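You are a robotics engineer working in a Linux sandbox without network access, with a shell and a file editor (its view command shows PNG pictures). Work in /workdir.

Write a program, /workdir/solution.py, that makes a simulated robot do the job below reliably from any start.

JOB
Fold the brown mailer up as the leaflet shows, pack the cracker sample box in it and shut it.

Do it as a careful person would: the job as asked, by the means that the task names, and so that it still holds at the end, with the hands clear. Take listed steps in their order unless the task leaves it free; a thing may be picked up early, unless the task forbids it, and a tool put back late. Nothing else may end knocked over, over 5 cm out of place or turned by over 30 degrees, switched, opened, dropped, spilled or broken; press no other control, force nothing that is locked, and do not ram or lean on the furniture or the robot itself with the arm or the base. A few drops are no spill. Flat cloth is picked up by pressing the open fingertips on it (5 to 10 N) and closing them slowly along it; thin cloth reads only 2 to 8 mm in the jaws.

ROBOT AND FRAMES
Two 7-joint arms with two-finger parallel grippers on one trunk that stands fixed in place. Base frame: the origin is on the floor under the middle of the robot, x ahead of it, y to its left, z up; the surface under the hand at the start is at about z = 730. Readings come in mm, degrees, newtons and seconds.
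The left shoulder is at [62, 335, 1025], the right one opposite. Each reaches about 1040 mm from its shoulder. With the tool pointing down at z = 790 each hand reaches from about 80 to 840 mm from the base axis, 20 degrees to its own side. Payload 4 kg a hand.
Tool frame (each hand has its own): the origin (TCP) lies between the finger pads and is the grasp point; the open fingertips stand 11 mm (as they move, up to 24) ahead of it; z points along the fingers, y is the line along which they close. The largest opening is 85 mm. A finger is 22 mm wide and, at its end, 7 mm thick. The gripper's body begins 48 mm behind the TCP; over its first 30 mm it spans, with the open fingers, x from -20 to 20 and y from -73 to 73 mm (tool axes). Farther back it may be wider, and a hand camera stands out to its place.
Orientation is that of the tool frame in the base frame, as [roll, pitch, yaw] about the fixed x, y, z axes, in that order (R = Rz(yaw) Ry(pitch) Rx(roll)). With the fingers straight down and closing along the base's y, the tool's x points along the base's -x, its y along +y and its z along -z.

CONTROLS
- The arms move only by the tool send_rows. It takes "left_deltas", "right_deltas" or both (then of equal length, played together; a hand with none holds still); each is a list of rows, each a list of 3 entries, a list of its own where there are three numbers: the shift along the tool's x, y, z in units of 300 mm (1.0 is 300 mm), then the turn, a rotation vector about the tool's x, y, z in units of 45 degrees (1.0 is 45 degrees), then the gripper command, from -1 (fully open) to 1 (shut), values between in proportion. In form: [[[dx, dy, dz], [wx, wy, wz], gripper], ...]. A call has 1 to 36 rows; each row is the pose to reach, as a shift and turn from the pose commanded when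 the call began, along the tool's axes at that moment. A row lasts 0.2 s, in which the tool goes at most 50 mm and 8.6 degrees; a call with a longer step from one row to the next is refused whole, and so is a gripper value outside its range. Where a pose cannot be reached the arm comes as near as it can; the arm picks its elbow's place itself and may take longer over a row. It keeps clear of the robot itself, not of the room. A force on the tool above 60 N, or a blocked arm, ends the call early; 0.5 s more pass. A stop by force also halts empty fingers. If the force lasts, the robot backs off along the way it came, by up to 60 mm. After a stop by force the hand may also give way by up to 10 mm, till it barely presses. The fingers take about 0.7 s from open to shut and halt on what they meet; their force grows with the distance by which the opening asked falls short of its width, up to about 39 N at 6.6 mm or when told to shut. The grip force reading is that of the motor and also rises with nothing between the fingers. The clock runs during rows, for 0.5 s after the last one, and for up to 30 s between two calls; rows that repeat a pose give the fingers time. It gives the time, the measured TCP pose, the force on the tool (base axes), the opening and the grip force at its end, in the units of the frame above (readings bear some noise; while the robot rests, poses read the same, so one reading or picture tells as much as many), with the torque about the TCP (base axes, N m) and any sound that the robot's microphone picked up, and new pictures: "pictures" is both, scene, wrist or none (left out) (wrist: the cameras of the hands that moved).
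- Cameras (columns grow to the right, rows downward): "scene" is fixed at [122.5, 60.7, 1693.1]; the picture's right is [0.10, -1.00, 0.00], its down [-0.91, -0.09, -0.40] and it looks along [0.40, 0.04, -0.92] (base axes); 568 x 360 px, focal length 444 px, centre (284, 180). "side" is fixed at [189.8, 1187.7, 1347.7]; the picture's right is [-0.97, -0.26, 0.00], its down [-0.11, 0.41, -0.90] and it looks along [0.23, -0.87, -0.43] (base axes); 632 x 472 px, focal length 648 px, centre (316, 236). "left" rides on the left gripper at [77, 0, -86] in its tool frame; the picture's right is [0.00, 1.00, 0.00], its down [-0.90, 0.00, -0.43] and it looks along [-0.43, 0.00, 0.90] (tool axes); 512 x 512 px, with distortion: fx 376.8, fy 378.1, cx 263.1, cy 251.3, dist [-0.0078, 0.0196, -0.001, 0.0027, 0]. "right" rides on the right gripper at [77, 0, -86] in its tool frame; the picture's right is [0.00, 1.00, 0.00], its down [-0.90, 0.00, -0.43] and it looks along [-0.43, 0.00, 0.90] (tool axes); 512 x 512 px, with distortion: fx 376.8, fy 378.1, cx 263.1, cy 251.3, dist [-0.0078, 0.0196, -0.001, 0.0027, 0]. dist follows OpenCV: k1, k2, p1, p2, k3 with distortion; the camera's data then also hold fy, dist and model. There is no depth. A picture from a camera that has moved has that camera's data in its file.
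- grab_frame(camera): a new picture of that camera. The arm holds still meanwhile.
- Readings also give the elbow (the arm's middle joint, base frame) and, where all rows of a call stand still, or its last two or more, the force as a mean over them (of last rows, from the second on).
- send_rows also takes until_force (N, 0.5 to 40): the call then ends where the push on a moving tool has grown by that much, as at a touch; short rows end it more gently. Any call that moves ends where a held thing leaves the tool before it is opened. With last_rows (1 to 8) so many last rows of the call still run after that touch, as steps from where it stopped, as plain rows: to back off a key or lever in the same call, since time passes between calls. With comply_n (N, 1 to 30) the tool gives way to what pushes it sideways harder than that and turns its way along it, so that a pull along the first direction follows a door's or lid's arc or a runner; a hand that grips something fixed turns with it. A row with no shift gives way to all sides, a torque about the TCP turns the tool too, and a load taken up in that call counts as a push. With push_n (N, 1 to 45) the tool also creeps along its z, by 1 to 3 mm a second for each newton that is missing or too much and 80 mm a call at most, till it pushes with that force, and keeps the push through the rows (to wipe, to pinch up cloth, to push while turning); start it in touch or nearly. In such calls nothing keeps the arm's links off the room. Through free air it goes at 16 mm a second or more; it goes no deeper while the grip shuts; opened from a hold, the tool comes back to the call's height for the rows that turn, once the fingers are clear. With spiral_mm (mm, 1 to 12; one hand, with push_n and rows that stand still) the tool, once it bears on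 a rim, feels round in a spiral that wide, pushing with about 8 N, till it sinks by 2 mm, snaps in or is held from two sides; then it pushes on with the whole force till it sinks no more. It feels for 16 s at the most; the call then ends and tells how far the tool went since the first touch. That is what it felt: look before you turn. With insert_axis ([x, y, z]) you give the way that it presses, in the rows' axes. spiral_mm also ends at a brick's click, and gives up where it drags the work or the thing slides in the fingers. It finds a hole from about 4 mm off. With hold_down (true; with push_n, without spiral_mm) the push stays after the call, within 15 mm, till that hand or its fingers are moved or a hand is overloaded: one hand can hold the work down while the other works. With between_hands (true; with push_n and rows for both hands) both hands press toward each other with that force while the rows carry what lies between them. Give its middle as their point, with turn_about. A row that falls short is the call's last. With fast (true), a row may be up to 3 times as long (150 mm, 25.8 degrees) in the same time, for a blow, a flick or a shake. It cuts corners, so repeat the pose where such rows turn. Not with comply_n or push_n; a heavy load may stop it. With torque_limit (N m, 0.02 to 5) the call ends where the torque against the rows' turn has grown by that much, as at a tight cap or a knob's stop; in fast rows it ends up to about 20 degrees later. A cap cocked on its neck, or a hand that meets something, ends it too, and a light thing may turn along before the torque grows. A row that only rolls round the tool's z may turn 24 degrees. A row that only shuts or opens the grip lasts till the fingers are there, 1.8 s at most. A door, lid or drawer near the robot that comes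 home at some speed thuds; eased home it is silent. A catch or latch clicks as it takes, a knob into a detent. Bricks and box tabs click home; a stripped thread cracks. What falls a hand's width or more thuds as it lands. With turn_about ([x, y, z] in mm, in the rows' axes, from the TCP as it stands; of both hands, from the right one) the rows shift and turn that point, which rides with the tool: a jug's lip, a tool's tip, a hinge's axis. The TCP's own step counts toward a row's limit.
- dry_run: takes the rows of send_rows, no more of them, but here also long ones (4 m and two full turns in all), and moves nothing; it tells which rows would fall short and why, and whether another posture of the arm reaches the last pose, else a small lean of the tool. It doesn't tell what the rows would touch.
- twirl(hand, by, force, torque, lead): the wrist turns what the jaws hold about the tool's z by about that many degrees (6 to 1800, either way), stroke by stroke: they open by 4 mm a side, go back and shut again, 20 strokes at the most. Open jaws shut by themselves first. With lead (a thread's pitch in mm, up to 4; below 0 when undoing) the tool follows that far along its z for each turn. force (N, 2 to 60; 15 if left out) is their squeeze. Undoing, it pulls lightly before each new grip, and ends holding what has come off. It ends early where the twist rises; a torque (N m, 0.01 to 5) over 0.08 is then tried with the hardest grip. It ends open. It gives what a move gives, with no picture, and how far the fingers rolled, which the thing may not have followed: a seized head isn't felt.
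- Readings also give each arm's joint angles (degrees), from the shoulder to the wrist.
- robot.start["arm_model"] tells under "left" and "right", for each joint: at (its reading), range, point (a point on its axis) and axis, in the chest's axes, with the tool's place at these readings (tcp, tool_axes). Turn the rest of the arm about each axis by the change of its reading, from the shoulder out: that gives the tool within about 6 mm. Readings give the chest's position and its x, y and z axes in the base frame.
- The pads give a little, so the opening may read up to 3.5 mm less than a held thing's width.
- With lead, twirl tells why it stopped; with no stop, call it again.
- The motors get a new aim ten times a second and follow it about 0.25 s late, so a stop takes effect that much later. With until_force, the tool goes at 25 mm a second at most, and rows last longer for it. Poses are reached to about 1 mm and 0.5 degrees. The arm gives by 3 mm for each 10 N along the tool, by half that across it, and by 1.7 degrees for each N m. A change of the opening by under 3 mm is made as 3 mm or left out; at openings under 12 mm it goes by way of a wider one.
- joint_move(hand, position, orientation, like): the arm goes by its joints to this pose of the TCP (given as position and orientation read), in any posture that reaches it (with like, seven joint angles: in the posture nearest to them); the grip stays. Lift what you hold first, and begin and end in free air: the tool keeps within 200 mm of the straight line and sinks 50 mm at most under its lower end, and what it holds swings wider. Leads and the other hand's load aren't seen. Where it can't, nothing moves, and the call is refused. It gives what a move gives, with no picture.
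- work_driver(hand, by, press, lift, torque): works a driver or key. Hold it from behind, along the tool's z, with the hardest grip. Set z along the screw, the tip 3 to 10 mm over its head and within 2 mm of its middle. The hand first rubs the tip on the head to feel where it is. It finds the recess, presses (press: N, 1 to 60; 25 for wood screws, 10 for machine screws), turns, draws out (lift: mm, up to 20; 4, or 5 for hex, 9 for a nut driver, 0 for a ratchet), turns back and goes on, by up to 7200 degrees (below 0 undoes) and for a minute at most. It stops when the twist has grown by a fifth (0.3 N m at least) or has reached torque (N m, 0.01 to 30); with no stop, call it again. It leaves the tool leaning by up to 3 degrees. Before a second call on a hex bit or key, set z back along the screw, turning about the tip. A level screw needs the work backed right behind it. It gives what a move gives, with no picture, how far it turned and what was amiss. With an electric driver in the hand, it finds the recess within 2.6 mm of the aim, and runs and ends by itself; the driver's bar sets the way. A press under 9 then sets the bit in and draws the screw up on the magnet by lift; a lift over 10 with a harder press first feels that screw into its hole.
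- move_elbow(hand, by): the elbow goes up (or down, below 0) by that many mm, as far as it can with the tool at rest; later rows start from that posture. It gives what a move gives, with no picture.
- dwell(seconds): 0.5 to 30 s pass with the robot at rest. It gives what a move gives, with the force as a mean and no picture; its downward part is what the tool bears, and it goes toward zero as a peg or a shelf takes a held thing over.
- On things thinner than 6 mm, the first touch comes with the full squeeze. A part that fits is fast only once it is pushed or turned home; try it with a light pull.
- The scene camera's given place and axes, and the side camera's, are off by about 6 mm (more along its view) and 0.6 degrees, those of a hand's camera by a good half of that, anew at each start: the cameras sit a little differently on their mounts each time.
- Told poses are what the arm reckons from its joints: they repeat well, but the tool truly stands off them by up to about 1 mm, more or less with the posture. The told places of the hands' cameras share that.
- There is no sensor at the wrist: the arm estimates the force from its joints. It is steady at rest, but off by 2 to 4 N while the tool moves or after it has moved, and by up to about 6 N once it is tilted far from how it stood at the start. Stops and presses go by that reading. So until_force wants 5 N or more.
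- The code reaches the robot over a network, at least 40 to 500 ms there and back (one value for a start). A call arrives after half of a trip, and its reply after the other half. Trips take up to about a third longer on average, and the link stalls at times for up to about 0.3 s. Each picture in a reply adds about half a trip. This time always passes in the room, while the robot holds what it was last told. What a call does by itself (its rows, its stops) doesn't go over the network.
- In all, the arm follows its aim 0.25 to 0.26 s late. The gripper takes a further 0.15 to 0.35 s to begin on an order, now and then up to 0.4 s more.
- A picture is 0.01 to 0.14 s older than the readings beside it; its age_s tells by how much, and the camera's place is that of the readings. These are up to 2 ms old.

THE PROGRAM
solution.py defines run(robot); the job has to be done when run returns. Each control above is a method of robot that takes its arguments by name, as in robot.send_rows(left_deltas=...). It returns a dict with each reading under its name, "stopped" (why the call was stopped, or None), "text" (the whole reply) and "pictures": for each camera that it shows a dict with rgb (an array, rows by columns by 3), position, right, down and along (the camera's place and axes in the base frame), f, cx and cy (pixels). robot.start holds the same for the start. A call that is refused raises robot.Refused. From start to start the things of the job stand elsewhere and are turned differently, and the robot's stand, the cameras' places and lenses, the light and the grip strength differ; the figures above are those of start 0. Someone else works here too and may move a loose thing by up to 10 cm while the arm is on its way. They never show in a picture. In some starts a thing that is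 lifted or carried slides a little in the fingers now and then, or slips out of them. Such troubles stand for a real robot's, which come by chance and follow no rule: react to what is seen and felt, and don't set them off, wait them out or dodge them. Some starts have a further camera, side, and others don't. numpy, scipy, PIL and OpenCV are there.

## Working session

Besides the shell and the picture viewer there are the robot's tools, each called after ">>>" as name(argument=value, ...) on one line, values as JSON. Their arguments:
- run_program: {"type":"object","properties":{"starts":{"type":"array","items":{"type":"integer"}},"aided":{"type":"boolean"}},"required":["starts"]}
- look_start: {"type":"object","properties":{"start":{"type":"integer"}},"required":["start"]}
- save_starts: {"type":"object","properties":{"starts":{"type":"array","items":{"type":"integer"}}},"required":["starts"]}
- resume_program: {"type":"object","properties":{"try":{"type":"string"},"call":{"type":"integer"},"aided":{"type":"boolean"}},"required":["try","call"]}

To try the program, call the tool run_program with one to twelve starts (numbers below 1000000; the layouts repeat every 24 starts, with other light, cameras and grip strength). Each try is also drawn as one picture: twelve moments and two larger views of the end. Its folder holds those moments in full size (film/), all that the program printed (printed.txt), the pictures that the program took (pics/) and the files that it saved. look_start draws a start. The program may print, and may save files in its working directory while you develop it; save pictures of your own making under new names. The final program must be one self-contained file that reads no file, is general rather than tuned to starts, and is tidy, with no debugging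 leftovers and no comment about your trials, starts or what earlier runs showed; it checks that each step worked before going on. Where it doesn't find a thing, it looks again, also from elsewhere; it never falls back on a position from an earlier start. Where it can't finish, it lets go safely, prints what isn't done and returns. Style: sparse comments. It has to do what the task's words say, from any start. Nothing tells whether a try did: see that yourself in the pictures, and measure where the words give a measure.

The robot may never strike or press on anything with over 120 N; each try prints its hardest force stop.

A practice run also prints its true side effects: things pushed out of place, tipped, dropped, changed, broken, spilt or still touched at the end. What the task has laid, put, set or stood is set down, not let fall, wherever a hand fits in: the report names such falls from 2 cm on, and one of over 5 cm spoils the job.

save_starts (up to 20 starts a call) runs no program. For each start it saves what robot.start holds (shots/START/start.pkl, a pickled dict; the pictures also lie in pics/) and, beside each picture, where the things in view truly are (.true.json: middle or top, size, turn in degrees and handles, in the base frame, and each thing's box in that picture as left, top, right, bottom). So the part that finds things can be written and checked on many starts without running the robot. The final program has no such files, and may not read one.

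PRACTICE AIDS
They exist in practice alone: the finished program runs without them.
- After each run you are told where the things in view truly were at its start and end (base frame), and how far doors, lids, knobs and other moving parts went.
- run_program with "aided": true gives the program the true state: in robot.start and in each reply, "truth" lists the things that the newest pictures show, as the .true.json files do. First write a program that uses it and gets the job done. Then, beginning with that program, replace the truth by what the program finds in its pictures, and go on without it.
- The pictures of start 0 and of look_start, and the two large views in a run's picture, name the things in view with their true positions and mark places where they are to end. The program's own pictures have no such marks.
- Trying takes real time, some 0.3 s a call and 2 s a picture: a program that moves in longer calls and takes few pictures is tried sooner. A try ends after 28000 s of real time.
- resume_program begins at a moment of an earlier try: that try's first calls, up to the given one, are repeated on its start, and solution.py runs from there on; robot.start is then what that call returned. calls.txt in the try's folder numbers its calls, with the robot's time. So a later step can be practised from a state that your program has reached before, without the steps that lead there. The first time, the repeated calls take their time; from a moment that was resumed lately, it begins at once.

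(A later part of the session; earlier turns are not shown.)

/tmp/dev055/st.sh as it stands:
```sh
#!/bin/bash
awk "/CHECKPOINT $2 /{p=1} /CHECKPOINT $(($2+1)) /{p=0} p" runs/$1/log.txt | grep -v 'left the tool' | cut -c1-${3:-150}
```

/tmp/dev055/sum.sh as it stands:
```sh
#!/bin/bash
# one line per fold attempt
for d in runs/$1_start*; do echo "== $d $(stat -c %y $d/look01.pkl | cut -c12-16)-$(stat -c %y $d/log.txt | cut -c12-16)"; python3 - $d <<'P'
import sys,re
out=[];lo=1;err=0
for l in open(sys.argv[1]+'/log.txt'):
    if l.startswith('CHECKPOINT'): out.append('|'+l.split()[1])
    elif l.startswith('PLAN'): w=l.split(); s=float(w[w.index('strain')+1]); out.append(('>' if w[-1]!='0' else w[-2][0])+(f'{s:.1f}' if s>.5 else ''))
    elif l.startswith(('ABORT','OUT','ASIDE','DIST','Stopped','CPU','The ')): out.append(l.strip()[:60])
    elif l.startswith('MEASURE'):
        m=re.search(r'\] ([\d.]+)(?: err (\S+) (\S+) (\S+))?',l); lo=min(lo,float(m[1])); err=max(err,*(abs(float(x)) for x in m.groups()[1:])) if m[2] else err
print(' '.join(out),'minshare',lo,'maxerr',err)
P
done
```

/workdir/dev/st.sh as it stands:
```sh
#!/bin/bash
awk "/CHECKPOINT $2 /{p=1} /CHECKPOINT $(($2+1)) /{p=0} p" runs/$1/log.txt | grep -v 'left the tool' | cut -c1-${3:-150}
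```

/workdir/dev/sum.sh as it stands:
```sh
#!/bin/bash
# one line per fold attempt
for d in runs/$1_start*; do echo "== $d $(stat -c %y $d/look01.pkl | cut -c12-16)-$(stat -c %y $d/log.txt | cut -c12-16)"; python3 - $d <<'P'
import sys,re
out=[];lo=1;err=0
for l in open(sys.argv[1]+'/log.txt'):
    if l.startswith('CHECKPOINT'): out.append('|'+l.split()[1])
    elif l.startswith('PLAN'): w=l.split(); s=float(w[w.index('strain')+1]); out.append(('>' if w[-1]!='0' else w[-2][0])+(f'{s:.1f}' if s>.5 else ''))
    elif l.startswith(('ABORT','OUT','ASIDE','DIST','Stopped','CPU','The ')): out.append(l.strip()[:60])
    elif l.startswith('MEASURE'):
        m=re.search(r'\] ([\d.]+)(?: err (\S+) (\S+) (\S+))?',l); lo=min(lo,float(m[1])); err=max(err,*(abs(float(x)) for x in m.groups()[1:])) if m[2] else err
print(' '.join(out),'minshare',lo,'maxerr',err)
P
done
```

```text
truly, at the end (base frame, mm): brown mailer middle [490.0, 64.0, 731.0], turned 130.0 degrees; cracker sample box middle [504.0, 51.0, 747.0], turned 132.0 degrees; brown mailer inside top [487.0, 61.0, 733.0], turned 130.0 degrees; brown mailer right wall top middle [429.0, 137.0, 785.0], turned to 83.1 degrees (shut 90.0, open 0.0); brown mailer right front ear middle [456.0, 159.0, 757.0], turned to 89.5 degrees (shut 90.0, open 0.0); brown mailer right lid wing middle [436.0, 130.0, 763.0], turned to 94.0 degrees (shut 90.0, open 0.0); brown mailer right outer wall middle [427.0, 140.0, 758.0], turned to 89.5 degrees (shut 90.0, open 0.0); brown mailer right inner wall middle [432.0, 134.0, 759.0], turned to 96.0 degrees (shut 90.0, open 0.0); brown mailer left wall top middle [551.0, -9.0, 785.0], turned to 78.9 degrees (shut 90.0, open 0.0); brown mailer lid middle [490.0, 64.0, 782.0], turned to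 90.8 degrees (shut 90.0, open 0.0); brown mailer right back ear middle [404.0, 115.0, 756.0], turned to 89.6 degrees (shut 90.0, open 0.0); brown mailer left back ear middle [525.0, -31.0, 756.0], turned to 89.6 degrees (shut 90.0, open 0.0); brown mailer front wall middle [538.0, 103.0, 758.0], turned to 89.1 degrees (shut 90.0, open 0.0); brown mailer tuck flap middle [536.0, 102.0, 757.0], turned to 88.7 degrees (shut 90.0, open 0.0); brown mailer left lid wing middle [546.0, -1.0, 763.0], turned to 94.6 degrees (shut 90.0, open 0.0); brown mailer left inner wall middle [549.0, -6.0, 760.0], turned to 100.1 degrees (shut 90.0, open 0.0)
truly, parts that move: brown mailer right inner wall turns from 90 (shut) to 0 (open) degrees: 0 at the start, 0 to 126.9 on the way, 96 at the end; brown mailer right back ear turns from 90 (shut) to 0 (open) degrees: 0 at the start, -48.9 to 143.2 on the way, 89.6 at the end; brown mailer right wall top turns from 90 (shut) to 0 (open) degrees: 0 at the start, 0 to 84.9 on the way, 83.1 at the end; brown mailer left back ear turns from 90 (shut) to 0 (open) degrees: 0 at the start, -48.9 to 143.9 on the way, 89.6 at the end; brown mailer left lid wing turns from 90 (shut) to 0 (open) degrees: 0 at the start, -0.2 to 164.4 on the way, 94.6 at the end; brown mailer right outer wall turns from 90 (shut) to 0 (open) degrees: 0 at the start, 0 to 90.5 on the way, 89.5 at the end; brown mailer left inner wall turns from 90 (shut) to 0 (open) degrees: 0 at the start, 0 to 140.4 on the way, 100.1 at the end; brown mailer left wall top turns from 90 (shut) to 0 (open) degrees: 0 at the start, 0 to 80.8 on the way, 78.9 at the end

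start 509: the program ran to its end; ended at 855 s after 439 calls; force stops 0; side effects: none; picture: runs/056_start509/film.png
truly, at the start (base frame, mm): brown mailer middle [601.0, -102.0, 731.0], turned -83.0 degrees; cracker sample box middle [317.0, -142.0, 744.0], turned -154.0 degrees; brown mailer inside top [605.0, -101.0, 733.0], turned -83.0 degrees; brown mailer left inner wall middle [580.0, 81.0, 731.0], turned to 0.0 degrees (shut 90.0, open 0.0); brown mailer left wall top middle [583.0, 52.0, 731.0], turned to 0.0 degrees (shut 90.0, open 0.0); brown mailer left outer wall middle [587.0, 22.0, 731.0], turned to 0.0 degrees (shut 90.0, open 0.0); brown mailer left front ear middle [501.0, 10.0, 731.0], turned to -0.0 degrees (shut 90.0, open 0.0); brown mailer left back ear middle [673.0, 29.0, 731.0], turned to 0.0 degrees (shut 90.0, open 0.0); mailer leaflet middle [692.0, -435.0, 863.0], turned -154.0 degrees; brown mailer front wall middle [514.0, -112.0, 731.0], turned to 0.0 degrees (shut 90.0, open 0.0); brown mailer back wall middle [688.0, -92.0, 731.0], turned to -0.0 degrees (shut 90.0, open 0.0); brown mailer left lid wing middle [764.0, 24.0, 731.0], turned to 0.0 degrees (shut 90.0, open 0.0); brown mailer right inner wall middle [622.0, -285.0, 731.0], turned to 0.0 degrees (shut 90.0, open 0.0); brown mailer right front ear middle [528.0, -233.0, 731.0], turned to -0.0 degrees (shut 90.0, open 0.0); brown mailer right wall top middle [618.0, -256.0, 731.0], turned to 0.0 degrees (shut 90.0, open 0.0); brown mailer lid middle [774.0, -82.0, 731.0], turned to -0.0 degrees (shut 90.0, open 0.0)
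truly, at the end (base frame, mm): brown mailer middle [491.0, -59.0, 731.0], turned 50.0 degrees; cracker sample box middle [484.0, -72.0, 747.0], turned 50.0 degrees; brown mailer inside top [488.0, -57.0, 733.0], turned 50.0 degrees; brown mailer left wall top middle [430.0, -132.0, 785.0], turned to 78.5 degrees (shut 90.0, open 0.0); brown mailer left front ear middle [456.0, -154.0, 757.0], turned to 89.5 degrees (shut 90.0, open 0.0); brown mailer left lid wing middle [436.0, -126.0, 763.0], turned to 92.4 degrees (shut 90.0, open 0.0); brown mailer left inner wall middle [432.0, -129.0, 760.0], turned to 100.5 degrees (shut 90.0, open 0.0); brown mailer left outer wall middle [427.0, -135.0, 758.0], turned to 89.6 degrees (shut 90.0, open 0.0); brown mailer right wall top middle [552.0, 14.0, 785.0], turned to 79.2 degrees (shut 90.0, open 0.0); brown mailer lid middle [490.0, -59.0, 782.0], turned to 90.8 degrees (shut 90.0, open 0.0); brown mailer left back ear middle [404.0, -111.0, 756.0], turned to 89.6 degrees (shut 90.0, open 0.0); brown mailer right back ear middle [526.0, 35.0, 756.0], turned to 89.6 degrees (shut 90.0, open 0.0); brown mailer front wall middle [538.0, -99.0, 758.0], turned to 89.0 degrees (shut 90.0, open 0.0); brown mailer tuck flap middle [536.0, -97.0, 757.0], turned to 88.7 degrees (shut 90.0, open 0.0); brown mailer right lid wing middle [546.0, 6.0, 763.0], turned to 92.9 degrees (shut 90.0, open 0.0); brown mailer right inner wall middle [549.0, 11.0, 760.0], turned to 99.9 degrees (shut 90.0, open 0.0)
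truly, parts that move: brown mailer left inner wall turns from 90 (shut) to 0 (open) degrees: 0 at the start, 0 to 140.6 on the way, 100.5 at the end; brown mailer left wall top turns from 90 (shut) to 0 (open) degrees: 0 at the start, 0 to 80.3 on the way, 78.5 at the end; brown mailer left outer wall turns from 90 (shut) to 0 (open) degrees: 0 at the start, 0 to 90.6 on the way, 89.6 at the end; brown mailer left front ear turns from 90 (shut) to 0 (open) degrees: -0 at the start, -53.5 to 150.3 on the way, 89.5 at the end; brown mailer left back ear turns from 90 (shut) to 0 (open) degrees: 0 at the start, -51.2 to 143.6 on the way, 89.6 at the end; brown mailer front wall turns from 90 (shut) to 0 (open) degrees: 0 at the start, 0 to 153.2 on the way, 89 at the end; brown mailer back wall turns from 90 (shut) to 0 (open) degrees: -0 at the start, -0 to 152.8 on the way, 91.4 at the end; brown mailer left lid wing turns from 90 (shut) to 0 (open) degrees: 0 at the start, 0 to 160.2 on the way, 92.4 at the end

start 538: the program ran to its end; ended at 1049 s after 468 calls; force stops 0; side effects: none; picture: runs/056_start538/film.png
truly, at the start (base frame, mm): brown mailer middle [485.0, 226.0, 731.0], turned -124.0 degrees; cracker sample box middle [457.0, -42.0, 744.0], turned 147.0 degrees; brown mailer inside top [488.0, 224.0, 733.0], turned -124.0 degrees; brown mailer left front ear middle [481.0, 375.0, 731.0], turned to -0.0 degrees (shut 90.0, open 0.0); brown mailer right back ear middle [489.0, 76.0, 731.0], turned to 0.0 degrees (shut 90.0, open 0.0); brown mailer right inner wall middle [382.0, 73.0, 731.0], turned to 0.0 degrees (shut 90.0, open 0.0); brown mailer right lid wing middle [572.0, 39.0, 731.0], turned to 0.0 degrees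 (shut 90.0, open 0.0); brown mailer left inner wall middle [588.0, 379.0, 731.0], turned to 0.0 degrees (shut 90.0, open 0.0); brown mailer left wall top middle [571.0, 354.0, 731.0], turned to 0.0 degrees (shut 90.0, open 0.0); brown mailer left outer wall middle [555.0, 330.0, 731.0], turned to 0.0 degrees (shut 90.0, open 0.0); brown mailer right wall top middle [399.0, 97.0, 731.0], turned to 0.0 degrees (shut 90.0, open 0.0); brown mailer right outer wall middle [415.0, 122.0, 731.0], turned to 0.0 degrees (shut 90.0, open 0.0); brown mailer front wall middle [412.0, 275.0, 731.0], turned to 0.0 degrees (shut 90.0, open 0.0); brown mailer left back ear middle [625.0, 279.0, 731.0], turned to 0.0 degrees (shut 90.0, open 0.0); brown mailer lid middle [630.0, 129.0, 731.0], turned to -0.0 degrees (shut 90.0, open 0.0); brown mailer back wall middle [558.0, 177.0, 731.0], turned to -0.0 degrees (shut 90.0, open 0.0)
truly, at the end (base frame, mm): brown mailer middle [490.0, 61.0, 731.0], turned 130.0 degrees; cracker sample box middle [480.0, 74.0, 747.0], turned -50.0 degrees; brown mailer inside top [487.0, 59.0, 733.0], turned 130.0 degrees; brown mailer right wall top middle [429.0, 134.0, 785.0], turned to 81.9 degrees (shut 90.0, open 0.0); brown mailer right front ear middle [455.0, 156.0, 757.0], turned to 89.5 degrees (shut 90.0, open 0.0); brown mailer right lid wing middle [435.0, 127.0, 763.0], turned to 93.9 degrees (shut 90.0, open 0.0); brown mailer right outer wall middle [426.0, 136.0, 758.0], turned to 89.5 degrees (shut 90.0, open 0.0); brown mailer right inner wall middle [431.0, 131.0, 759.0], turned to 97.2 degrees (shut 90.0, open 0.0); brown mailer left wall top middle [552.0, -12.0, 785.0], turned to 78.4 degrees (shut 90.0, open 0.0); brown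 mailer lid middle [490.0, 61.0, 782.0], turned to 90.8 degrees (shut 90.0, open 0.0); brown mailer right back ear middle [403.0, 112.0, 756.0], turned to 89.6 degrees (shut 90.0, open 0.0); brown mailer left back ear middle [526.0, -33.0, 756.0], turned to 89.6 degrees (shut 90.0, open 0.0); brown mailer front wall middle [537.0, 101.0, 758.0], turned to 89.1 degrees (shut 90.0, open 0.0); brown mailer tuck flap middle [535.0, 99.0, 757.0], turned to 88.7 degrees (shut 90.0, open 0.0); brown mailer left lid wing middle [546.0, -3.0, 763.0], turned to 95.9 degrees (shut 90.0, open 0.0); brown mailer left inner wall middle [549.0, -9.0, 760.0], turned to 100.7 degrees (shut 90.0, open 0.0)
truly, parts that move: brown mailer left front ear turns from 90 (shut) to 0 (open) degrees: -0 at the start, -49.7 to 151.4 on the way, 89.5 at the end; brown mailer right back ear turns from 90 (shut) to 0 (open) degrees: 0 at the start, -68.4 to 145.5 on the way, 89.6 at the end; brown mailer right inner wall turns from 90 (shut) to 0 (open) degrees: 0 at the start, 0 to 123.9 on the way, 97.2 at the end; brown mailer right lid wing turns from 90 (shut) to 0 (open) degrees: 0 at the start, 0 to 162.8 on the way, 93.9 at the end; brown mailer left inner wall turns from 90 (shut) to 0 (open) degrees: 0 at the start, 0 to 140.5 on the way, 100.7 at the end; brown mailer left wall top turns from 90 (shut) to 0 (open) degrees: 0 at the start, 0 to 80.2 on the way, 78.4 at the end; brown mailer left outer wall turns from 90 (shut) to 0 (open) degrees: 0 at the start, 0 to 90.6 on the way, 89.6 at the end; brown mailer right wall top turns from 90 (shut) to 0 (open) degrees: 0 at the start, -0.9 to 83.7 on the way, 81.9 at the end

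start 566: the program ran to its end; ended at 953 s after 503 calls; force stops 0; side effects: none; picture: runs/056_start566/film.png
truly, at the start (base frame, mm): brown mailer middle [611.0, 295.0, 731.0], turned -131.0 degrees; cracker sample box middle [519.0, -44.0, 744.0], turned 177.0 degrees; brown mailer inside top [614.0, 293.0, 733.0], turned -131.0 degrees; brown mailer left front ear middle [626.0, 444.0, 731.0], turned to -0.0 degrees (shut 90.0, open 0.0); brown mailer front wall middle [545.0, 353.0, 731.0], turned to 0.0 degrees (shut 90.0, open 0.0); brown mailer right lid wing middle [673.0, 99.0, 731.0], turned to 0.0 degrees (shut 90.0, open 0.0); brown mailer left wall top middle [713.0, 412.0, 731.0], turned to 0.0 degrees (shut 90.0, open 0.0); brown mailer left outer wall middle [694.0, 389.0, 731.0], turned to 0.0 degrees (shut 90.0, open 0.0); brown mailer left inner wall middle [733.0, 434.0, 731.0], turned to 0.0 degrees (shut 90.0, open 0.0); brown mailer right back ear middle [596.0, 146.0, 731.0], turned to 0.0 degrees (shut 90.0, open 0.0); brown mailer right inner wall middle [490.0, 157.0, 731.0], turned to 0.0 degrees (shut 90.0, open 0.0); brown mailer right wall top middle [509.0, 179.0, 731.0], turned to 0.0 degrees (shut 90.0, open 0.0); brown mailer right outer wall middle [529.0, 201.0, 731.0], turned to 0.0 degrees (shut 90.0, open 0.0); mailer leaflet middle [891.0, -51.0, 863.0], turned -123.0 degrees; brown mailer right front ear middle [465.0, 261.0, 731.0], turned to -0.0 degrees (shut 90.0, open 0.0); brown mailer left back ear middle [757.0, 330.0, 731.0], turned to 0.0 degrees (shut 90.0, open 0.0)
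truly, at the end (base frame, mm): brown mailer middle [519.0, 149.0, 731.0], turned 140.0 degrees; cracker sample box middle [508.0, 160.0, 747.0], turned -41.0 degrees; brown mailer inside top [517.0, 146.0, 733.0], turned 140.0 degrees; brown mailer right wall top middle [447.0, 211.0, 785.0], turned to 80.8 degrees (shut 90.0, open 0.0); brown mailer right front ear middle [469.0, 237.0, 757.0], turned to 89.5 degrees (shut 90.0, open 0.0); brown mailer right lid wing middle [454.0, 206.0, 763.0], turned to 92.0 degrees (shut 90.0, open 0.0); brown mailer right inner wall middle [449.0, 208.0, 760.0], turned to 98.4 degrees (shut 90.0, open 0.0); brown mailer right outer wall middle [444.0, 213.0, 758.0], turned to 89.5 degrees (shut 90.0, open 0.0); brown mailer lid middle [519.0, 149.0, 782.0], turned to 90.8 degrees (shut 90.0, open 0.0); brown mailer right back ear middle [425.0, 185.0, 756.0], turned to 89.6 degrees (shut 90.0, open 0.0); brown mailer front wall middle [559.0, 196.0, 758.0], turned to 89.1 degrees (shut 90.0, open 0.0); brown mailer left wall top middle [592.0, 88.0, 785.0], turned to 78.7 degrees (shut 90.0, open 0.0); brown mailer tuck flap middle [557.0, 194.0, 757.0], turned to 88.7 degrees (shut 90.0, open 0.0); brown mailer left back ear middle [570.0, 62.0, 756.0], turned to 89.6 degrees (shut 90.0, open 0.0); brown mailer back wall middle [480.0, 103.0, 758.0], turned to 91.4 degrees (shut 90.0, open 0.0); brown mailer left lid wing middle [585.0, 95.0, 763.0], turned to 95.0 degrees (shut 90.0, open 0.0)
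truly, parts that move: brown mailer left front ear turns from 90 (shut) to 0 (open) degrees: -0 at the start, -52 to 149 on the way, 89.5 at the end; brown mailer front wall turns from 90 (shut) to 0 (open) degrees: 0 at the start, 0 to 152.8 on the way, 89.1 at the end; brown mailer right lid wing turns from 90 (shut) to 0 (open) degrees: 0 at the start, 0 to 159.8 on the way, 92 at the end; brown mailer left wall top turns from 90 (shut) to 0 (open) degrees: 0 at the start, 0 to 80.6 on the way, 78.7 at the end; brown mailer left outer wall turns from 90 (shut) to 0 (open) degrees: 0 at the start, 0 to 90.6 on the way, 89.6 at the end; brown mailer left inner wall turns from 90 (shut) to 0 (open) degrees: 0 at the start, 0 to 140.9 on the way, 100.4 at the end; brown mailer right back ear turns from 90 (shut) to 0 (open) degrees: 0 at the start, -62.6 to 142.6 on the way, 89.6 at the end; brown mailer right inner wall turns from 90 (shut) to 0 (open) degrees: 0 at the start, 0 to 126.8 on the way, 98.4 at the end

start 599: the program ran to its end; ended at 1247 s after 556 calls; force stops 0; side effects: none; picture: runs/056_start599/film.png
truly, at the start (base frame, mm): brown mailer middle [574.0, 232.0, 731.0], turned -123.0 degrees; cracker sample box middle [613.0, -67.0, 744.0], turned -31.0 degrees; brown mailer inside top [578.0, 230.0, 733.0], turned -123.0 degrees; brown mailer front wall middle [501.0, 280.0, 731.0], turned to 0.0 degrees (shut 90.0, open 0.0); brown mailer right front ear middle [435.0, 178.0, 731.0], turned to -0.0 degrees (shut 90.0, open 0.0); brown mailer left front ear middle [569.0, 382.0, 731.0], turned to -0.0 degrees (shut 90.0, open 0.0); brown mailer right outer wall middle [506.0, 128.0, 731.0], turned to 0.0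 degrees (shut 90.0, open 0.0); brown mailer left outer wall middle [643.0, 337.0, 731.0], turned to 0.0 degrees (shut 90.0, open 0.0); brown mailer right wall top middle [489.0, 103.0, 731.0], turned to 0.0 degrees (shut 90.0, open 0.0); brown mailer left wall top middle [659.0, 362.0, 731.0], turned to 0.0 degrees (shut 90.0, open 0.0); brown mailer right inner wall middle [473.0, 78.0, 731.0], turned to 0.0 degrees (shut 90.0, open 0.0); brown mailer back wall middle [648.0, 184.0, 731.0], turned to -0.0 degrees (shut 90.0, open 0.0); brown mailer left inner wall middle [675.0, 386.0, 731.0], turned to 0.0 degrees (shut 90.0, open 0.0); brown mailer right back ear middle [580.0, 83.0, 731.0], turned to 0.0 degrees (shut 90.0, open 0.0); brown mailer left back ear middle [714.0, 287.0, 731.0], turned to 0.0 degrees (shut 90.0, open 0.0)
truly, at the end (base frame, mm): brown mailer middle [521.0, 151.0, 731.0], turned 140.0 degrees; cracker sample box middle [534.0, 142.0, 747.0], turned 142.0 degrees; brown mailer inside top [519.0, 148.0, 733.0], turned 140.0 degrees; brown mailer right wall top middle [448.0, 212.0, 785.0], turned to 82.4 degrees (shut 90.0, open 0.0); brown mailer right front ear middle [470.0, 238.0, 757.0], turned to 89.5 degrees (shut 90.0, open 0.0); brown mailer right lid wing middle [456.0, 207.0, 763.0], turned to 91.8 degrees (shut 90.0, open 0.0); brown mailer right outer wall middle [446.0, 214.0, 758.0], turned to 89.5 degrees (shut 90.0, open 0.0); brown mailer right inner wall middle [451.0, 209.0, 759.0], turned to 96.7 degrees (shut 90.0, open 0.0); brown mailer lid middle [521.0, 151.0, 782.0], turned to 90.8 degrees (shut 90.0, open 0.0); brown mailer right back ear middle [427.0, 186.0, 756.0], turned to 89.6 degrees (shut 90.0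, open 0.0); brown mailer front wall middle [561.0, 199.0, 758.0], turned to 89.0 degrees (shut 90.0, open 0.0); brown mailer tuck flap middle [559.0, 196.0, 757.0], turned to 88.8 degrees (shut 90.0, open 0.0); brown mailer left wall top middle [595.0, 90.0, 785.0], turned to 77.6 degrees (shut 90.0, open 0.0); brown mailer back wall middle [483.0, 104.0, 758.0], turned to 91.4 degrees (shut 90.0, open 0.0); brown mailer left back ear middle [573.0, 64.0, 756.0], turned to 89.6 degrees (shut 90.0, open 0.0); brown mailer left lid wing middle [588.0, 97.0, 763.0], turned to 92.8 degrees (shut 90.0, open 0.0)
truly, parts that move: brown mailer front wall turns from 90 (shut) to 0 (open) degrees: 0 at the start, 0 to 151.1 on the way, 89 at the end; brown mailer right front ear turns from 90 (shut) to 0 (open) degrees: -0 at the start, -45.6 to 150.7 on the way, 89.5 at the end; brown mailer left front ear turns from 90 (shut) to 0 (open) degrees: -0 at the start, -45.6 to 154.6 on the way, 89.6 at the end; brown mailer right outer wall turns from 90 (shut) to 0 (open) degrees: 0 at the start, 0 to 90.5 on the way, 89.5 at the end; brown mailer left outer wall turns from 90 (shut) to 0 (open) degrees: 0 at the start, 0 to 90.6 on the way, 89.6 at the end; brown mailer right wall top turns from 90 (shut) to 0 (open) degrees: 0 at the start, 0 to 85.5 on the way, 82.4 at the end; brown mailer left wall top turns from 90 (shut) to 0 (open) degrees: 0 at the start, 0 to 80.5 on the way, 77.6 at the end; brown mailer right inner wall turns from 90 (shut) to 0 (open) degrees: 0 at the start, 0 to 126.2 on the way, 96.7 at the end
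```

```bash
cd /workdir; dev/sum.sh 056; grep -n -B8 -A12 'stopped in' runs/056_start366/log.txt | grep -v 'left the tool' | grep -B8 -A12 '60' | grep -B9 -A12 'above\|over 60\|60 N' | cut -c1-200 | head -50
```

```text
== runs/056_start366 03:08-03:31
|0 > r |1 l |2 > l |3 > l |4 r |5 > r ABORT at 16 click False r |6 > l |7 > r |8 r |9 l |10 > > r |11 > r The cracker box is packed and the mailer is shut. CPU 54.224473969 291 MB minshare 0.77 maxerr 1.1
== runs/056_start391 03:08-03:26
|0 r |1 > l |2 l |3 > r |4 l |5 r |6 > l |7 r |8 > r |9 > l |10 l |11 > l The cracker box is packed and the mailer is shut. CPU 37.97682596 269 MB minshare 0.85 maxerr 3.4
== runs/056_start417 03:07-03:30
|0 > > l |1 > r |2 > l |3 > r |4 l |5 r |6 > l |7 r |8 > r |9 > l |10 l |11 > l The cracker box is packed and the mailer is shut. CPU 43.166473492 268 MB minshare 0.82 maxerr 1.6
== runs/056_start432 03:07-03:27
|0 r |1 > l |2 l |3 > l |4 r |5 > r |6 > l |7 l |8 > r |9 > l |10 l |11 > r The cracker box is packed and the mailer is shut. CPU 44.715452079 268 MB minshare 0.78 maxerr 2.2
== runs/056_start457 03:07-03:27
|0 > l |1 > l |2 l |3 > l |4 > l |5 r |6 l |7 l |8 > r |9 > l |10 l |11 > r The cracker box is packed and the mailer is shut. CPU 52.117233596 269 MB minshare 0.66 maxerr 2.6
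== runs/056_start484 03:07-03:26
|0 > r |1 > l |2 l |3 > r |4 l |5 r |6 > l |7 l |8 > r |9 > l |10 l |11 > r The cracker box is packed and the mailer is shut. CPU 39.977060445 311 MB minshare 0.83 maxerr 1.4
== runs/056_start509 03:07-03:26
|0 r |1 > r |2 r |3 > r |4 l |5 > r |6 > l |7 r |8 > r |9 > l |10 l |11 > l The cracker box is packed and the mailer is shut. CPU 39.32872787 269 MB minshare 0.87 maxerr 2.3
== runs/056_start538 03:07-03:29
|0 > r |1 > l |2 l |3 > l |4 > l |5 > r |6 l |7 l |8 > r |9 > l |10 l |11 > r The cracker box is packed and the mailer is shut. CPU 39.979733126 268 MB minshare 0.85 maxerr 1.2
== runs/056_start566 03:07-03:28
|0 > >0.5 r |1 > l |2 l |3 > r |4 l |5 > r |6 > l |7 > l |8 > r |9 > l |10 l |11 > r The cracker box is packed and the mailer is shut. CPU 63.787058119 268 MB minshare 0.71 maxerr 1.6
== runs/056_start599 03:07-03:32
|0 > r r |1 > l |2 > l |3 > r |4 > l |5 >0.9 ASIDE inf False r0.8 ASIDE inf False |6 > l |7 > r |8 > r |9 > l |10 l |11 > r The cracker box is packed and the mailer is shut. CPU 56.363923858 270 MB minshare 0.88 maxerr 2.3
154-  442s r 130 36 81 d1 g0.0/33 F 4 1 0 | ro=37 rt=12 ri=61 | -3 1 -0 
155-  444s r 104 36 53 d1 g44.9/2 F 4 3 0 | ro=57 ri=95 | -3 1 -0 
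156-  446s r 87 36 49 d2 g44.9/2 F 3 1 4 | rfe=88 rbe=85 ro=79 rt=8 | -3 1 -0 
157-  447s r 82 34 52 d3 g44.9/2 F 2 1 5 | rbe=100 ro=88 ri=91 | -3 1 -0 
159-  450s r 78 34 56 d11 g41.0/5 F -2 -4 17 | B=71 rfe=112 rbe=107 ro=92 | -3 1 -0 
160-  452s r 74 33 61 d19 g37.4/20 F -5 -8 32 | F=85 rfe=158 rbe=110 ro=94 rt=4 ri=96 | -3 1 -0 
161-  454s r 75 33 60 d27 g34.3/35 F -7 -12 41 | B=73 rt=-1 ri=102 | -3 1 -0 
162-  456s r 76 33 60 d35 g33.1/39 F -10 -15 52 | rfe=153 rbe=107 ri=105 | -3 1 -0 
163-  458s r 77 33 60 d37 g32.8/39 F -12 -16 52 | rt=-5 ri=108 | -3 1 -0 
164:   >> stopped in row 3 (right hand): the force on the tool passed its limit at 60 N (the readings are from after the stop); the commanded pose is now the measured one
165-ABORT at 16 click False
166-UNWIND right [ -16   24  -56   87 -163  -66   49]
167-    to [ 56  18  47  90 -25  69 -92]
168-MEASURE 484s [489.5  66.8 -70. ] 0.77 err -0.0 0.5 0.0 ro=54(82) ri=62(2)
169-  crackers [ 372.5 -164.1  163. ] 0.41 err [ 0.3 -1.  -2. ] 0
170-PLAN roll the right wall over and lock it try 1 strain 0.02 [489.5  66.8 -70. ] right 0
171-CHECK 491s [489.4  66.8 -70.1] 0.61 err -0.3 0.5 -0.0 
172-  493s l 10 0 78 d1 g30.0/0 F 3 -2 2 |  | 0 0 -0 
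173-  497s l 10 0 15 d1 g30.0/0 F 2 0 2 |  | 0 0 -0 
174-  499s l 11 1 6 d21 g31.6/6 F 1 -1 39 |  | 0 0 -0 
175-CHECK 500s [489.3  66.7 -70.1] 0.66 err -0.3 0.6 0.0 
176-  509s r 130 36 80 d1 g0.0/32 F 3 1 -1 |  | 0 0 -0 
```

```bash
cd /workdir && dev/st.sh 056_start366 3 150 | tail -14; dev/st.sh 056_start366 4 150 | tail -3;  dev/st.sh 056_start366 5 150; dev/st.sh 056_start599 5 150 | grep -v '^  [0-9]'
```

```text
  286s r -11 0 80 d1 g30.0/0 F 0 -1 -1 |  | 0 -1 0 
  289s r -10 0 17 d0 g30.0/0 F -1 -1 2 |  | 0 -1 0 
  291s r -10 0 7 d17 g30.4/2 F -1 -1 22 |  | 0 -1 0 
CHECK 292s [460.3 150.6  89.8] 0.66 err 0.0 -0.3 -0.1 
  297s l 129 -111 20 d1 g0.0/31 F -1 -1 1 |  | 0 -1 0 
  304s l 71 -36 21 d1 g0.0/32 F 1 0 2 | F=79 rfe=151 | 0 -1 0 
  305s l 185 -20 20 d1 g0.0/32 F 0 1 2 | rfe=85 | 0 -1 0 
  308s l 128 113 20 d1 g0.0/32 F 0 0 0 |  | 0 -1 0 
  314s l 71 36 20 d0 g0.0/32 F -1 -1 0 | rbe=146 | 0 -1 0 
  316s l 185 21 20 d1 g0.0/31 F 0 2 0 | rbe=83 | 0 -1 0 
  317s l 185 20 75 d0 g0.0/31 F -1 0 0 |  | 0 -1 0 
  319s r -10 0 80 d1 g30.0/0 F -1 -1 0 |  | -1 0 -0 
MEASURE 323s [459.1 149.5  89.5] 0.88 err 0.5 -0.9 0.5 lbe=-33(-20) rfe=85 rbe=83
  crackers [ 372.  -162.6  161. ] 0.35 err [ 1.1 -2.3 -4. ] 0
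  366s l 11 0 80 d1 g30.0/0 F -4 1 0 |  | 7 -11 7 
MEASURE 370s [469.2 156.5  96.1] 0.94 err 0.4 -0.9 -0.1 lfe=85 lbe=92(83)
  crackers [ 371.5 -163.1  161. ] 0.35 err [ 1.5 -1.7 -4. ] 0
CHECKPOINT 5 370.0 [array([  7,   8,  22,  97, -15,  77, -71]), array([  24,   17,  -10,   85,   -6,   69, -122])]
PLAN roll the right wall over and lock it try 0 strain 0.21 [490.  60. -70.] right 1
CHECK 379s [469.5 156.7  96.1] 0.87 err 0.1 -0.3 0.0 
  380s l 1 -61 80 d1 g42.9/0 F 0 0 0 |  | 0 -1 0 
  383s l 1 -61 23 d1 g42.9/0 F -2 0 -1 |  | 0 -1 0 
  386s l 1 -61 16 d1 g2.7/37 F 0 1 -1 | F=90 | 0 0 0 
CHECK 387s [469.2 157.1  95.9] 0.72 err -0.3 0.0 0.1 
  399s l -113 49 16 d0 g2.7/37 F -1 1 1 | B=68 | -98 -11 -166 
  401s l -113 49 18 d0 g42.9/0 F -1 1 2 | F=87 | -98 -11 -166 
  403s l -113 49 80 d0 g42.9/0 F -2 -3 2 |  | -98 -11 -166 
MEASURE 410s [489.5  60.3 -70. ] 0.89 err 0.5 0.4 -0.0 ro=0 ri=-0
  crackers [ 371.  -163.6  164. ] 0.41 err [ 1.9 -1.1 -1. ] 0
PLAN roll the right wall over and lock it try 0 strain 0.03 [489.5  60.3 -70. ] right 0
CHECK 416s [489.4  60.4 -69.9] 0.72 err 0.2 0.7 0.2 
  417s l 9 0 80 d1 g29.6/0 F 1 -1 0 |  | 0 1 0 
  420s l 9 0 16 d1 g29.6/0 F 2 1 3 |  | 0 1 0 
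  422s l 10 0 7 d18 g30.8/4 F 1 0 32 |  | 0 1 0 
CHECK 423s [489.4  60.2 -70. ] 0.74 err 0.2 1.0 0.0 
  429s r 200 -1 43 d1 g45.2/0 F 0 2 1 |  | 0 1 0 
  431s r 194 -1 2 d2 g45.2/0 F 1 1 4 |  | 0 1 0 
  436s r 145 -4 47 d2 g45.6/0 F 3 0 2 | ro=4 rt=10 ri=62 | -3 1 -0 
  438s r 225 36 18 d2 g0.0/34 F 1 0 1 | ro=-0 rt=1 ri=30 | -3 1 -0 
  442s r 130 36 81 d1 g0.0/33 F 4 1 0 | ro=37 rt=12 ri=61 | -3 1 -0 
  444s r 104 36 53 d1 g44.9/2 F 4 3 0 | ro=57 ri=95 | -3 1 -0 
  446s r 87 36 49 d2 g44.9/2 F 3 1 4 | rfe=88 rbe=85 ro=79 rt=8 | -3 1 -0 
  447s r 82 34 52 d3 g44.9/2 F 2 1 5 | rbe=100 ro=88 ri=91 | -3 1 -0 
  450s r 78 34 56 d11 g41.0/5 F -2 -4 17 | B=71 rfe=112 rbe=107 ro=92 | -3 1 -0 
  452s r 74 33 61 d19 g37.4/20 F -5 -8 32 | F=85 rfe=158 rbe=110 ro=94 rt=4 ri=96 | -3 1 -0 
  454s r 75 33 60 d27 g34.3/35 F -7 -12 41 | B=73 rt=-1 ri=102 | -3 1 -0 
  456s r 76 33 60 d35 g33.1/39 F -10 -15 52 | rfe=153 rbe=107 ri=105 | -3 1 -0 
  458s r 77 33 60 d37 g32.8/39 F -12 -16 52 | rt=-5 ri=108 | -3 1 -0 
   >> stopped in row 3 (right hand): the force on the tool passed its limit at 60 N (the readings are from after the stop); the commanded pose is now 
ABORT at 16 click False
UNWIND right [ -16   24  -56   87 -163  -66   49]
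    to [ 56  18  47  90 -25  69 -92]
MEASURE 484s [489.5  66.8 -70. ] 0.77 err -0.0 0.5 0.0 ro=54(82) ri=62(2)
  crackers [ 372.5 -164.1  163. ] 0.41 err [ 0.3 -1.  -2. ] 0
PLAN roll the right wall over and lock it try 1 strain 0.02 [489.5  66.8 -70. ] right 0
CHECK 491s [489.4  66.8 -70.1] 0.61 err -0.3 0.5 -0.0 
  493s l 10 0 78 d1 g30.0/0 F 3 -2 2 |  | 0 0 -0 
  497s l 10 0 15 d1 g30.0/0 F 2 0 2 |  | 0 0 -0 
  499s l 11 1 6 d21 g31.6/6 F 1 -1 39 |  | 0 0 -0 
CHECK 500s [489.3  66.7 -70.1] 0.66 err -0.3 0.6 0.0 
  509s r 130 36 80 d1 g0.0/32 F 3 1 -1 |  | 0 0 -0 
  512s r 104 36 53 d0 g44.1/0 F 3 1 2 | rbe=86 ro=78 rt=6 ri=85 | 0 0 -0 
  513s r 85 36 48 d1 g44.1/1 F 2 2 2 | rbe=90 ro=90 ri=88 | 0 0 -0 
  515s r 83 34 48 d0 g44.1/1 F 2 0 2 | ri=98 | 0 0 -0 
  517s r 82 33 47 d0 g40.2/0 F 3 0 6 | rt=9 ri=108 | 0 1 0 
  518s r 81 32 44 d2 g35.9/9 F 0 -1 6 | rt=11 ri=117 | 0 0 -0 
  521s r 85 32 44 d9 g30.0/22 F -2 -4 18 | rt=18 | 0 0 0 
  522s r 86 33 42 d16 g26.9/38 F -5 -9 29 | B=77 rt=23 | 0 1 0 
  524s r 88 33 38 d14 g23.0/32 F -6 -7 24 | rt=33 | 0 1 0 
  527s r 93 33 24 d11 g12.5/11 F 5 -2 24 | B=82 rt=52 ri=122 | 0 1 0 
  529s r 94 32 22 d14 g11.3/10 F 4 -1 30 | rt=56 ri=120 | 0 1 0 
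  531s r 95 32 21 d17 g9.4/24 F 6 -1 34 | rt=59 | 0 1 0 
  533s r 95 32 21 d19 g9.4/23 F 6 -2 38 |  | 0 1 0 
  535s r 95 32 21 d22 g9.4/23 F 7 -3 42 | rt=62 ri=118 | 0 1 0 
  537s r 94 32 21 d24 g9.8/23 F 7 -1 47 | rt=66 ri=114 | 0 1 0 
   >> heard: click, click
  541s r 93 32 24 d6 g10.9/2 F 6 -2 -1 | F=88 B=88 rt=82 ri=98 | 0 1 0 
  543s r 95 32 23 d6 g9.8/23 F 6 -1 4 |  | 0 1 0 
  545s r 94 32 23 d6 g30.4/0 F 1 0 1 |  | 0 1 0 
  546s r 89 32 89 d0 g30.4/0 F -1 -1 1 |  | 0 1 0 
  550s l 10 -1 79 d1 g30.0/0 F 2 2 3 |  | -1 0 -0 
UNWIND right [  -4   18  -36   87 -175  -64   59]
    to [ 57  18  48  90 -25  69 -93]
MEASURE 566s [488.9  67.4 -69.9] 0.89 err -0.5 0.3 -0.1 ro=90 ri=99(94)
  crackers [ 372.  -162.6  163. ] 0.40 err [ 1.1 -2.3 -2. ] 0
CHECKPOINT 5 542.2 [array([-27,  14, -23,  91,  -7,  67, -81]), array([ 64,  25,  54,  84, -31,  70, -95])]
PLAN roll the right wall over and lock it try 0 strain 0.94 [ 610.  150. -130.] right 1
ASIDE inf False
CHECK 558s [ 518.5  151.4 -109.5] 0.76 err 1.4 0.8 -0.5 
CHECK 566s [ 518.3  151.5 -108.8] 0.69 err 1.3 -0.3 -0.4 
MEASURE 585s [ 608.7  150.5 -129.4] 0.94 err 0.2 0.6 -0.6 ro=0 ri=-0
  crackers [629.7 -79.9 -29. ] 0.32 err [0.7 2.  0. ] 0
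PLAN roll the right wall over and lock it try 0 strain 0.77 [ 608.7  150.5 -129.4] right 0
ASIDE inf False
CHECK 594s [ 608.9  150.6 -129.4] 0.70 err 0.7 0.7 -0.5 
CHECK 603s [ 608.9  150.9 -129.4] 0.71 err 0.9 0.9 -0.5 
   >> heard: click, click
UNWIND right [ -10   34  -64   80 -143  -65   37]
    to [ 54  24  43  82 -27  62 -95]
MEASURE 673s [ 609.3  151.1 -129.4] 0.94 err 0.3 -0.2 -0.6 ro=90 ri=96
  crackers [629.2 -80.4 -29. ] 0.30 err [0.5 1.3 0. ] 0
```

```bash
cd /workdir && cat dev/sides.py; python3 dev/sides.py 055 056
```

```text
import sys,glob,re
for f in sorted(sum((glob.glob(f'runs/{r}_start*/log.txt') for r in sys.argv[1:]),[])):
    st=-1;ang={};rows=[]
    def flush():
        w=[r for r in rows if r[0]==hand]
        i=[k for k,r in enumerate(w) if r[2]<1]
        if not i or len(w)<i[-1]+8: return
        w=w[i[-1]+2:]; s=1 if st==5 else -1; k='r' if s>0 else 'l'; a=w[0][5]
        print(f[5:-8].ljust(12),st,hand,f'off {s*w[0][4][0]:3} {w[0][4][1]:2}',' '.join(f'{n}{a.get(n)}' for n in('F','B',k+'fe',k+'be',k+'o',k+'t',k+'i')),'Fz',*(r[3][2] for r in w[:7]),'|',*(r[3][2] for r in w[7:-3]),'| Fx',s*w[6][3][0],s*w[-4][3][0],'d',w[-4][1])
    for l in open(f):
        if l.startswith('CHECKPOINT'): st=int(l.split()[1])
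        if l.startswith('PLAN'): rows=[]; hand=l.split()[-2][0]; mv=l.split()[-1]!='0'
        ang.update({k:int(v) for k,v in re.findall(r'(\w+)=(-?\d+)',l)})
        m=re.match(r' +\d+s (.) \S+ \S+ \S+ d(\d+) g([\d.]+)/\d+ F (\S+) (\S+) (\S+) \|[^|]*(?:\| (\S+) (\S+))?',l)
        if m: rows.append((m[1],int(m[2]),float(m[3]),[int(x) for x in m.groups()[3:6]],[int(x or 0) for x in m.groups()[6:]],dict(ang)))
        if l.startswith('MEASURE') and st in(5,6) and not mv: flush()
055_start109 5 r off  -3  1 F80 B78 rfe87 rbe87 ro81 rt8 ri91 Fz 4 2 4 2 7 15 5 | 20 28 33 34 36 39 | Fx -5 0 d 20
055_start109 6 l off  -4  2 F88 B88 lfe89 lbe88 lo78 lt11 li92 Fz 3 0 1 -1 1 5 3 | 14 23 26 31 34 | Fx -7 3 d 29
055_start135 5 r off  -1  2 F78 B79 rfe88 rbe88 ro86 rt7 ri87 Fz 1 1 3 2 10 16 14 | 16 23 27 32 36 38 -2 | Fx -4 2 d 6
055_start135 6 l off  -5  2 F88 B88 lfe87 lbe88 lo78 lt11 li93 Fz 2 1 2 3 3 10 7 | 18 24 | Fx -5 -1 d 14
055_start235 5 r off  -5  2 F88 B73 rfe87 rbe85 ro76 rt12 ri92 Fz 2 2 5 16 6 8 7 | 17 23 26 29 | Fx -10 -4 d 21
055_start235 6 l off  -3  2 F88 B88 lfe89 lbe89 lo83 lt8 li94 Fz 0 3 3 4 7 12 8 | 21 26 31 | Fx -6 1 d 17
055_start260 5 r off  -4  0 F75 B80 rfe87 rbe88 ro82 rt8 ri89 Fz 3 2 7 14 11 16 12 | 19 27 30 35 40 44 -1 | Fx -8 2 d 3
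055_start260 6 l off  -6  1 F88 B88 lfe91 lbe88 lo76 lt8 li97 Fz 1 -3 -3 -2 1 0 -4 | 11 19 24 | Fx -8 2 d 22
055_start285 5 r off  -2  2 F86 B74 rfe88 rbe87 ro83 rt7 ri91 Fz 2 3 7 13 20 20 18 | 19 27 30 35 38 40 0 | Fx -6 2 d 5
055_start285 6 l off  -4  1 F88 B88 lfe89 lbe89 lo81 lt10 li92 Fz 5 3 4 4 6 11 4 | 19 26 28 31 | Fx -4 2 d 23
055_start310 5 r off  -6  0 F74 B76 rfe85 rbe86 ro77 rt10 ri96 Fz 0 2 6 13 25 34 18 | 15 23 27 31 36 40 -8 -3 14 22 26 28 33 | Fx -9 -1 d 27
055_start310 6 l off  -4  1 F87 B87 lfe91 lbe88 lo79 lt8 li94 Fz 3 4 5 3 5 9 6 | 16 20 25 | Fx -5 -2 d 17
055_start339 5 r off  -6  1 F90 B73 rfe88 rbe85 ro76 rt11 ri96 Fz 3 2 9 14 22 31 30 | 15 23 27 31 33 | Fx -6 10 d 30
055_start339 6 l off  -3  1 F90 B88 lfe89 lbe88 lo79 lt9 li90 Fz -4 -2 -2 -4 -1 4 -2 | 12 17 17 | Fx -7 -1 d 0
055_start83  5 r off  -3  1 F86 B78 rfe88 rbe87 ro81 rt9 ri92 Fz 0 0 2 1 3 11 8 | 24 27 29 34 38 41 -1 | Fx -5 -2 d 1
055_start83  6 l off  -5  1 F86 B88 lfe87 lbe88 lo78 lt9 li94 Fz 3 2 2 0 4 6 4 | 15 23 25 | Fx -6 -1 d 20
056_start366 5 r off  -3  1 F87 B68 rfe88 rbe85 ro79 rt8 ri95 Fz 4 5 17 32 41 52 52 | | Fx -12 -5 d 19
056_start366 5 r off   0  0 F85 B73 rfe153 rbe90 ro90 rt6 ri88 Fz 2 2 6 6 18 29 24 | 24 30 34 38 42 47 -1 | Fx -6 6 d 6
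056_start366 6 l off  -4  1 F88 B88 lfe87 lbe92 lo80 lt9 li94 Fz 4 4 3 0 2 7 4 | 16 23 27 | Fx -7 0 d 16
056_start391 5 r off  -4  4 F78 B78 rfe89 rbe87 ro79 rt8 ri94 Fz 0 -2 0 -2 4 8 2 | 12 21 25 27 31 | Fx -1 0 d 23
056_start391 6 l off  -3  3 F86 B86 lfe89 lbe89 lo80 lt8 li93 Fz 3 1 2 1 1 6 3 | 16 22 26 | Fx -5 0 d 18
056_start417 5 r off  -4  1 F80 B78 rfe87 rbe86 ro79 rt10 ri90 Fz 5 1 4 2 7 11 8 | 19 25 28 30 | Fx -6 -1 d 16
056_start417 6 l off  -4  1 F88 B88 lfe89 lbe88 lo79 lt9 li93 Fz 2 -1 0 1 2 7 5 | 16 22 26 | Fx -5 1 d 21
056_start432 5 r off  -5  2 F85 B72 rfe88 rbe84 ro77 rt13 ri92 Fz 2 3 7 16 25 37 5 | 14 20 23 27 | Fx -2 1 d 20
056_start432 6 l off  -5  3 F88 B88 lfe87 lbe88 lo79 lt8 li94 Fz 0 -1 0 2 3 6 4 | 16 21 | Fx -7 2 d 13
056_start457 5 r off  -5  1 F78 B78 rfe85 rbe86 ro78 rt10 ri94 Fz 2 2 6 11 6 10 8 | 13 21 24 28 31 | Fx -5 2 d 28
056_start457 6 l off  -3  3 F88 B88 lfe89 lbe88 lo80 lt8 li92 Fz 2 4 2 0 3 9 6 | 16 21 | Fx -5 -1 d 13
056_start484 5 r off  -3  1 F81 B79 rfe87 rbe87 ro81 rt7 ri93 Fz 3 2 2 1 7 12 7 | 17 26 31 36 39 42 -5 | Fx -6 4 d 4
056_start484 6 l off  -4  2 F88 B88 lfe89 lbe88 lo79 lt10 li92 Fz 1 1 1 3 4 8 4 | 18 21 26 | Fx -4 2 d 17
056_start509 5 r off  -4  1 F87 B80 rfe88 rbe85 ro77 rt12 ri92 Fz 0 0 6 11 18 10 6 | 13 20 23 | Fx -4 2 d 16
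056_start509 6 l off  -4  2 F90 B87 lfe87 lbe88 lo78 lt10 li93 Fz 6 3 6 5 5 10 10 | 18 25 28 | Fx -8 -3 d 21
056_start538 5 r off  -4  2 F90 B75 rfe88 rbe86 ro79 rt11 ri93 Fz 0 0 5 12 23 8 4 | 21 25 28 31 36 38 0 | Fx -3 2 d 0
056_start538 6 l off  -3  1 F88 B88 lfe89 lbe89 lo82 lt8 li92 Fz 0 1 1 0 2 8 4 | 14 20 | Fx -6 0 d 13
056_start566 5 r off  -6  0 F88 B79 rfe88 rbe86 ro79 rt10 ri97 Fz 2 2 7 9 18 2 1 | 13 20 24 28 30 | Fx -9 -2 d 31
056_start566 6 l off  -4  1 F90 B87 lfe87 lbe89 lo80 lt8 li94 Fz 2 1 1 1 1 5 2 | 14 20 | Fx -7 0 d 14
056_start599 5 r off  -1  0 F86 B81 rfe86 rbe87 ro80 rt13 ri87 Fz 4 3 4 4 7 10 8 | 21 29 32 34 39 | Fx -1 6 d 25
056_start599 6 l off  -4  1 F86 B88 lfe88 lbe88 lo78 lt11 li94 Fz 2 0 -1 0 2 3 0 | 18 25 28 | Fx -4 1 d 19
```

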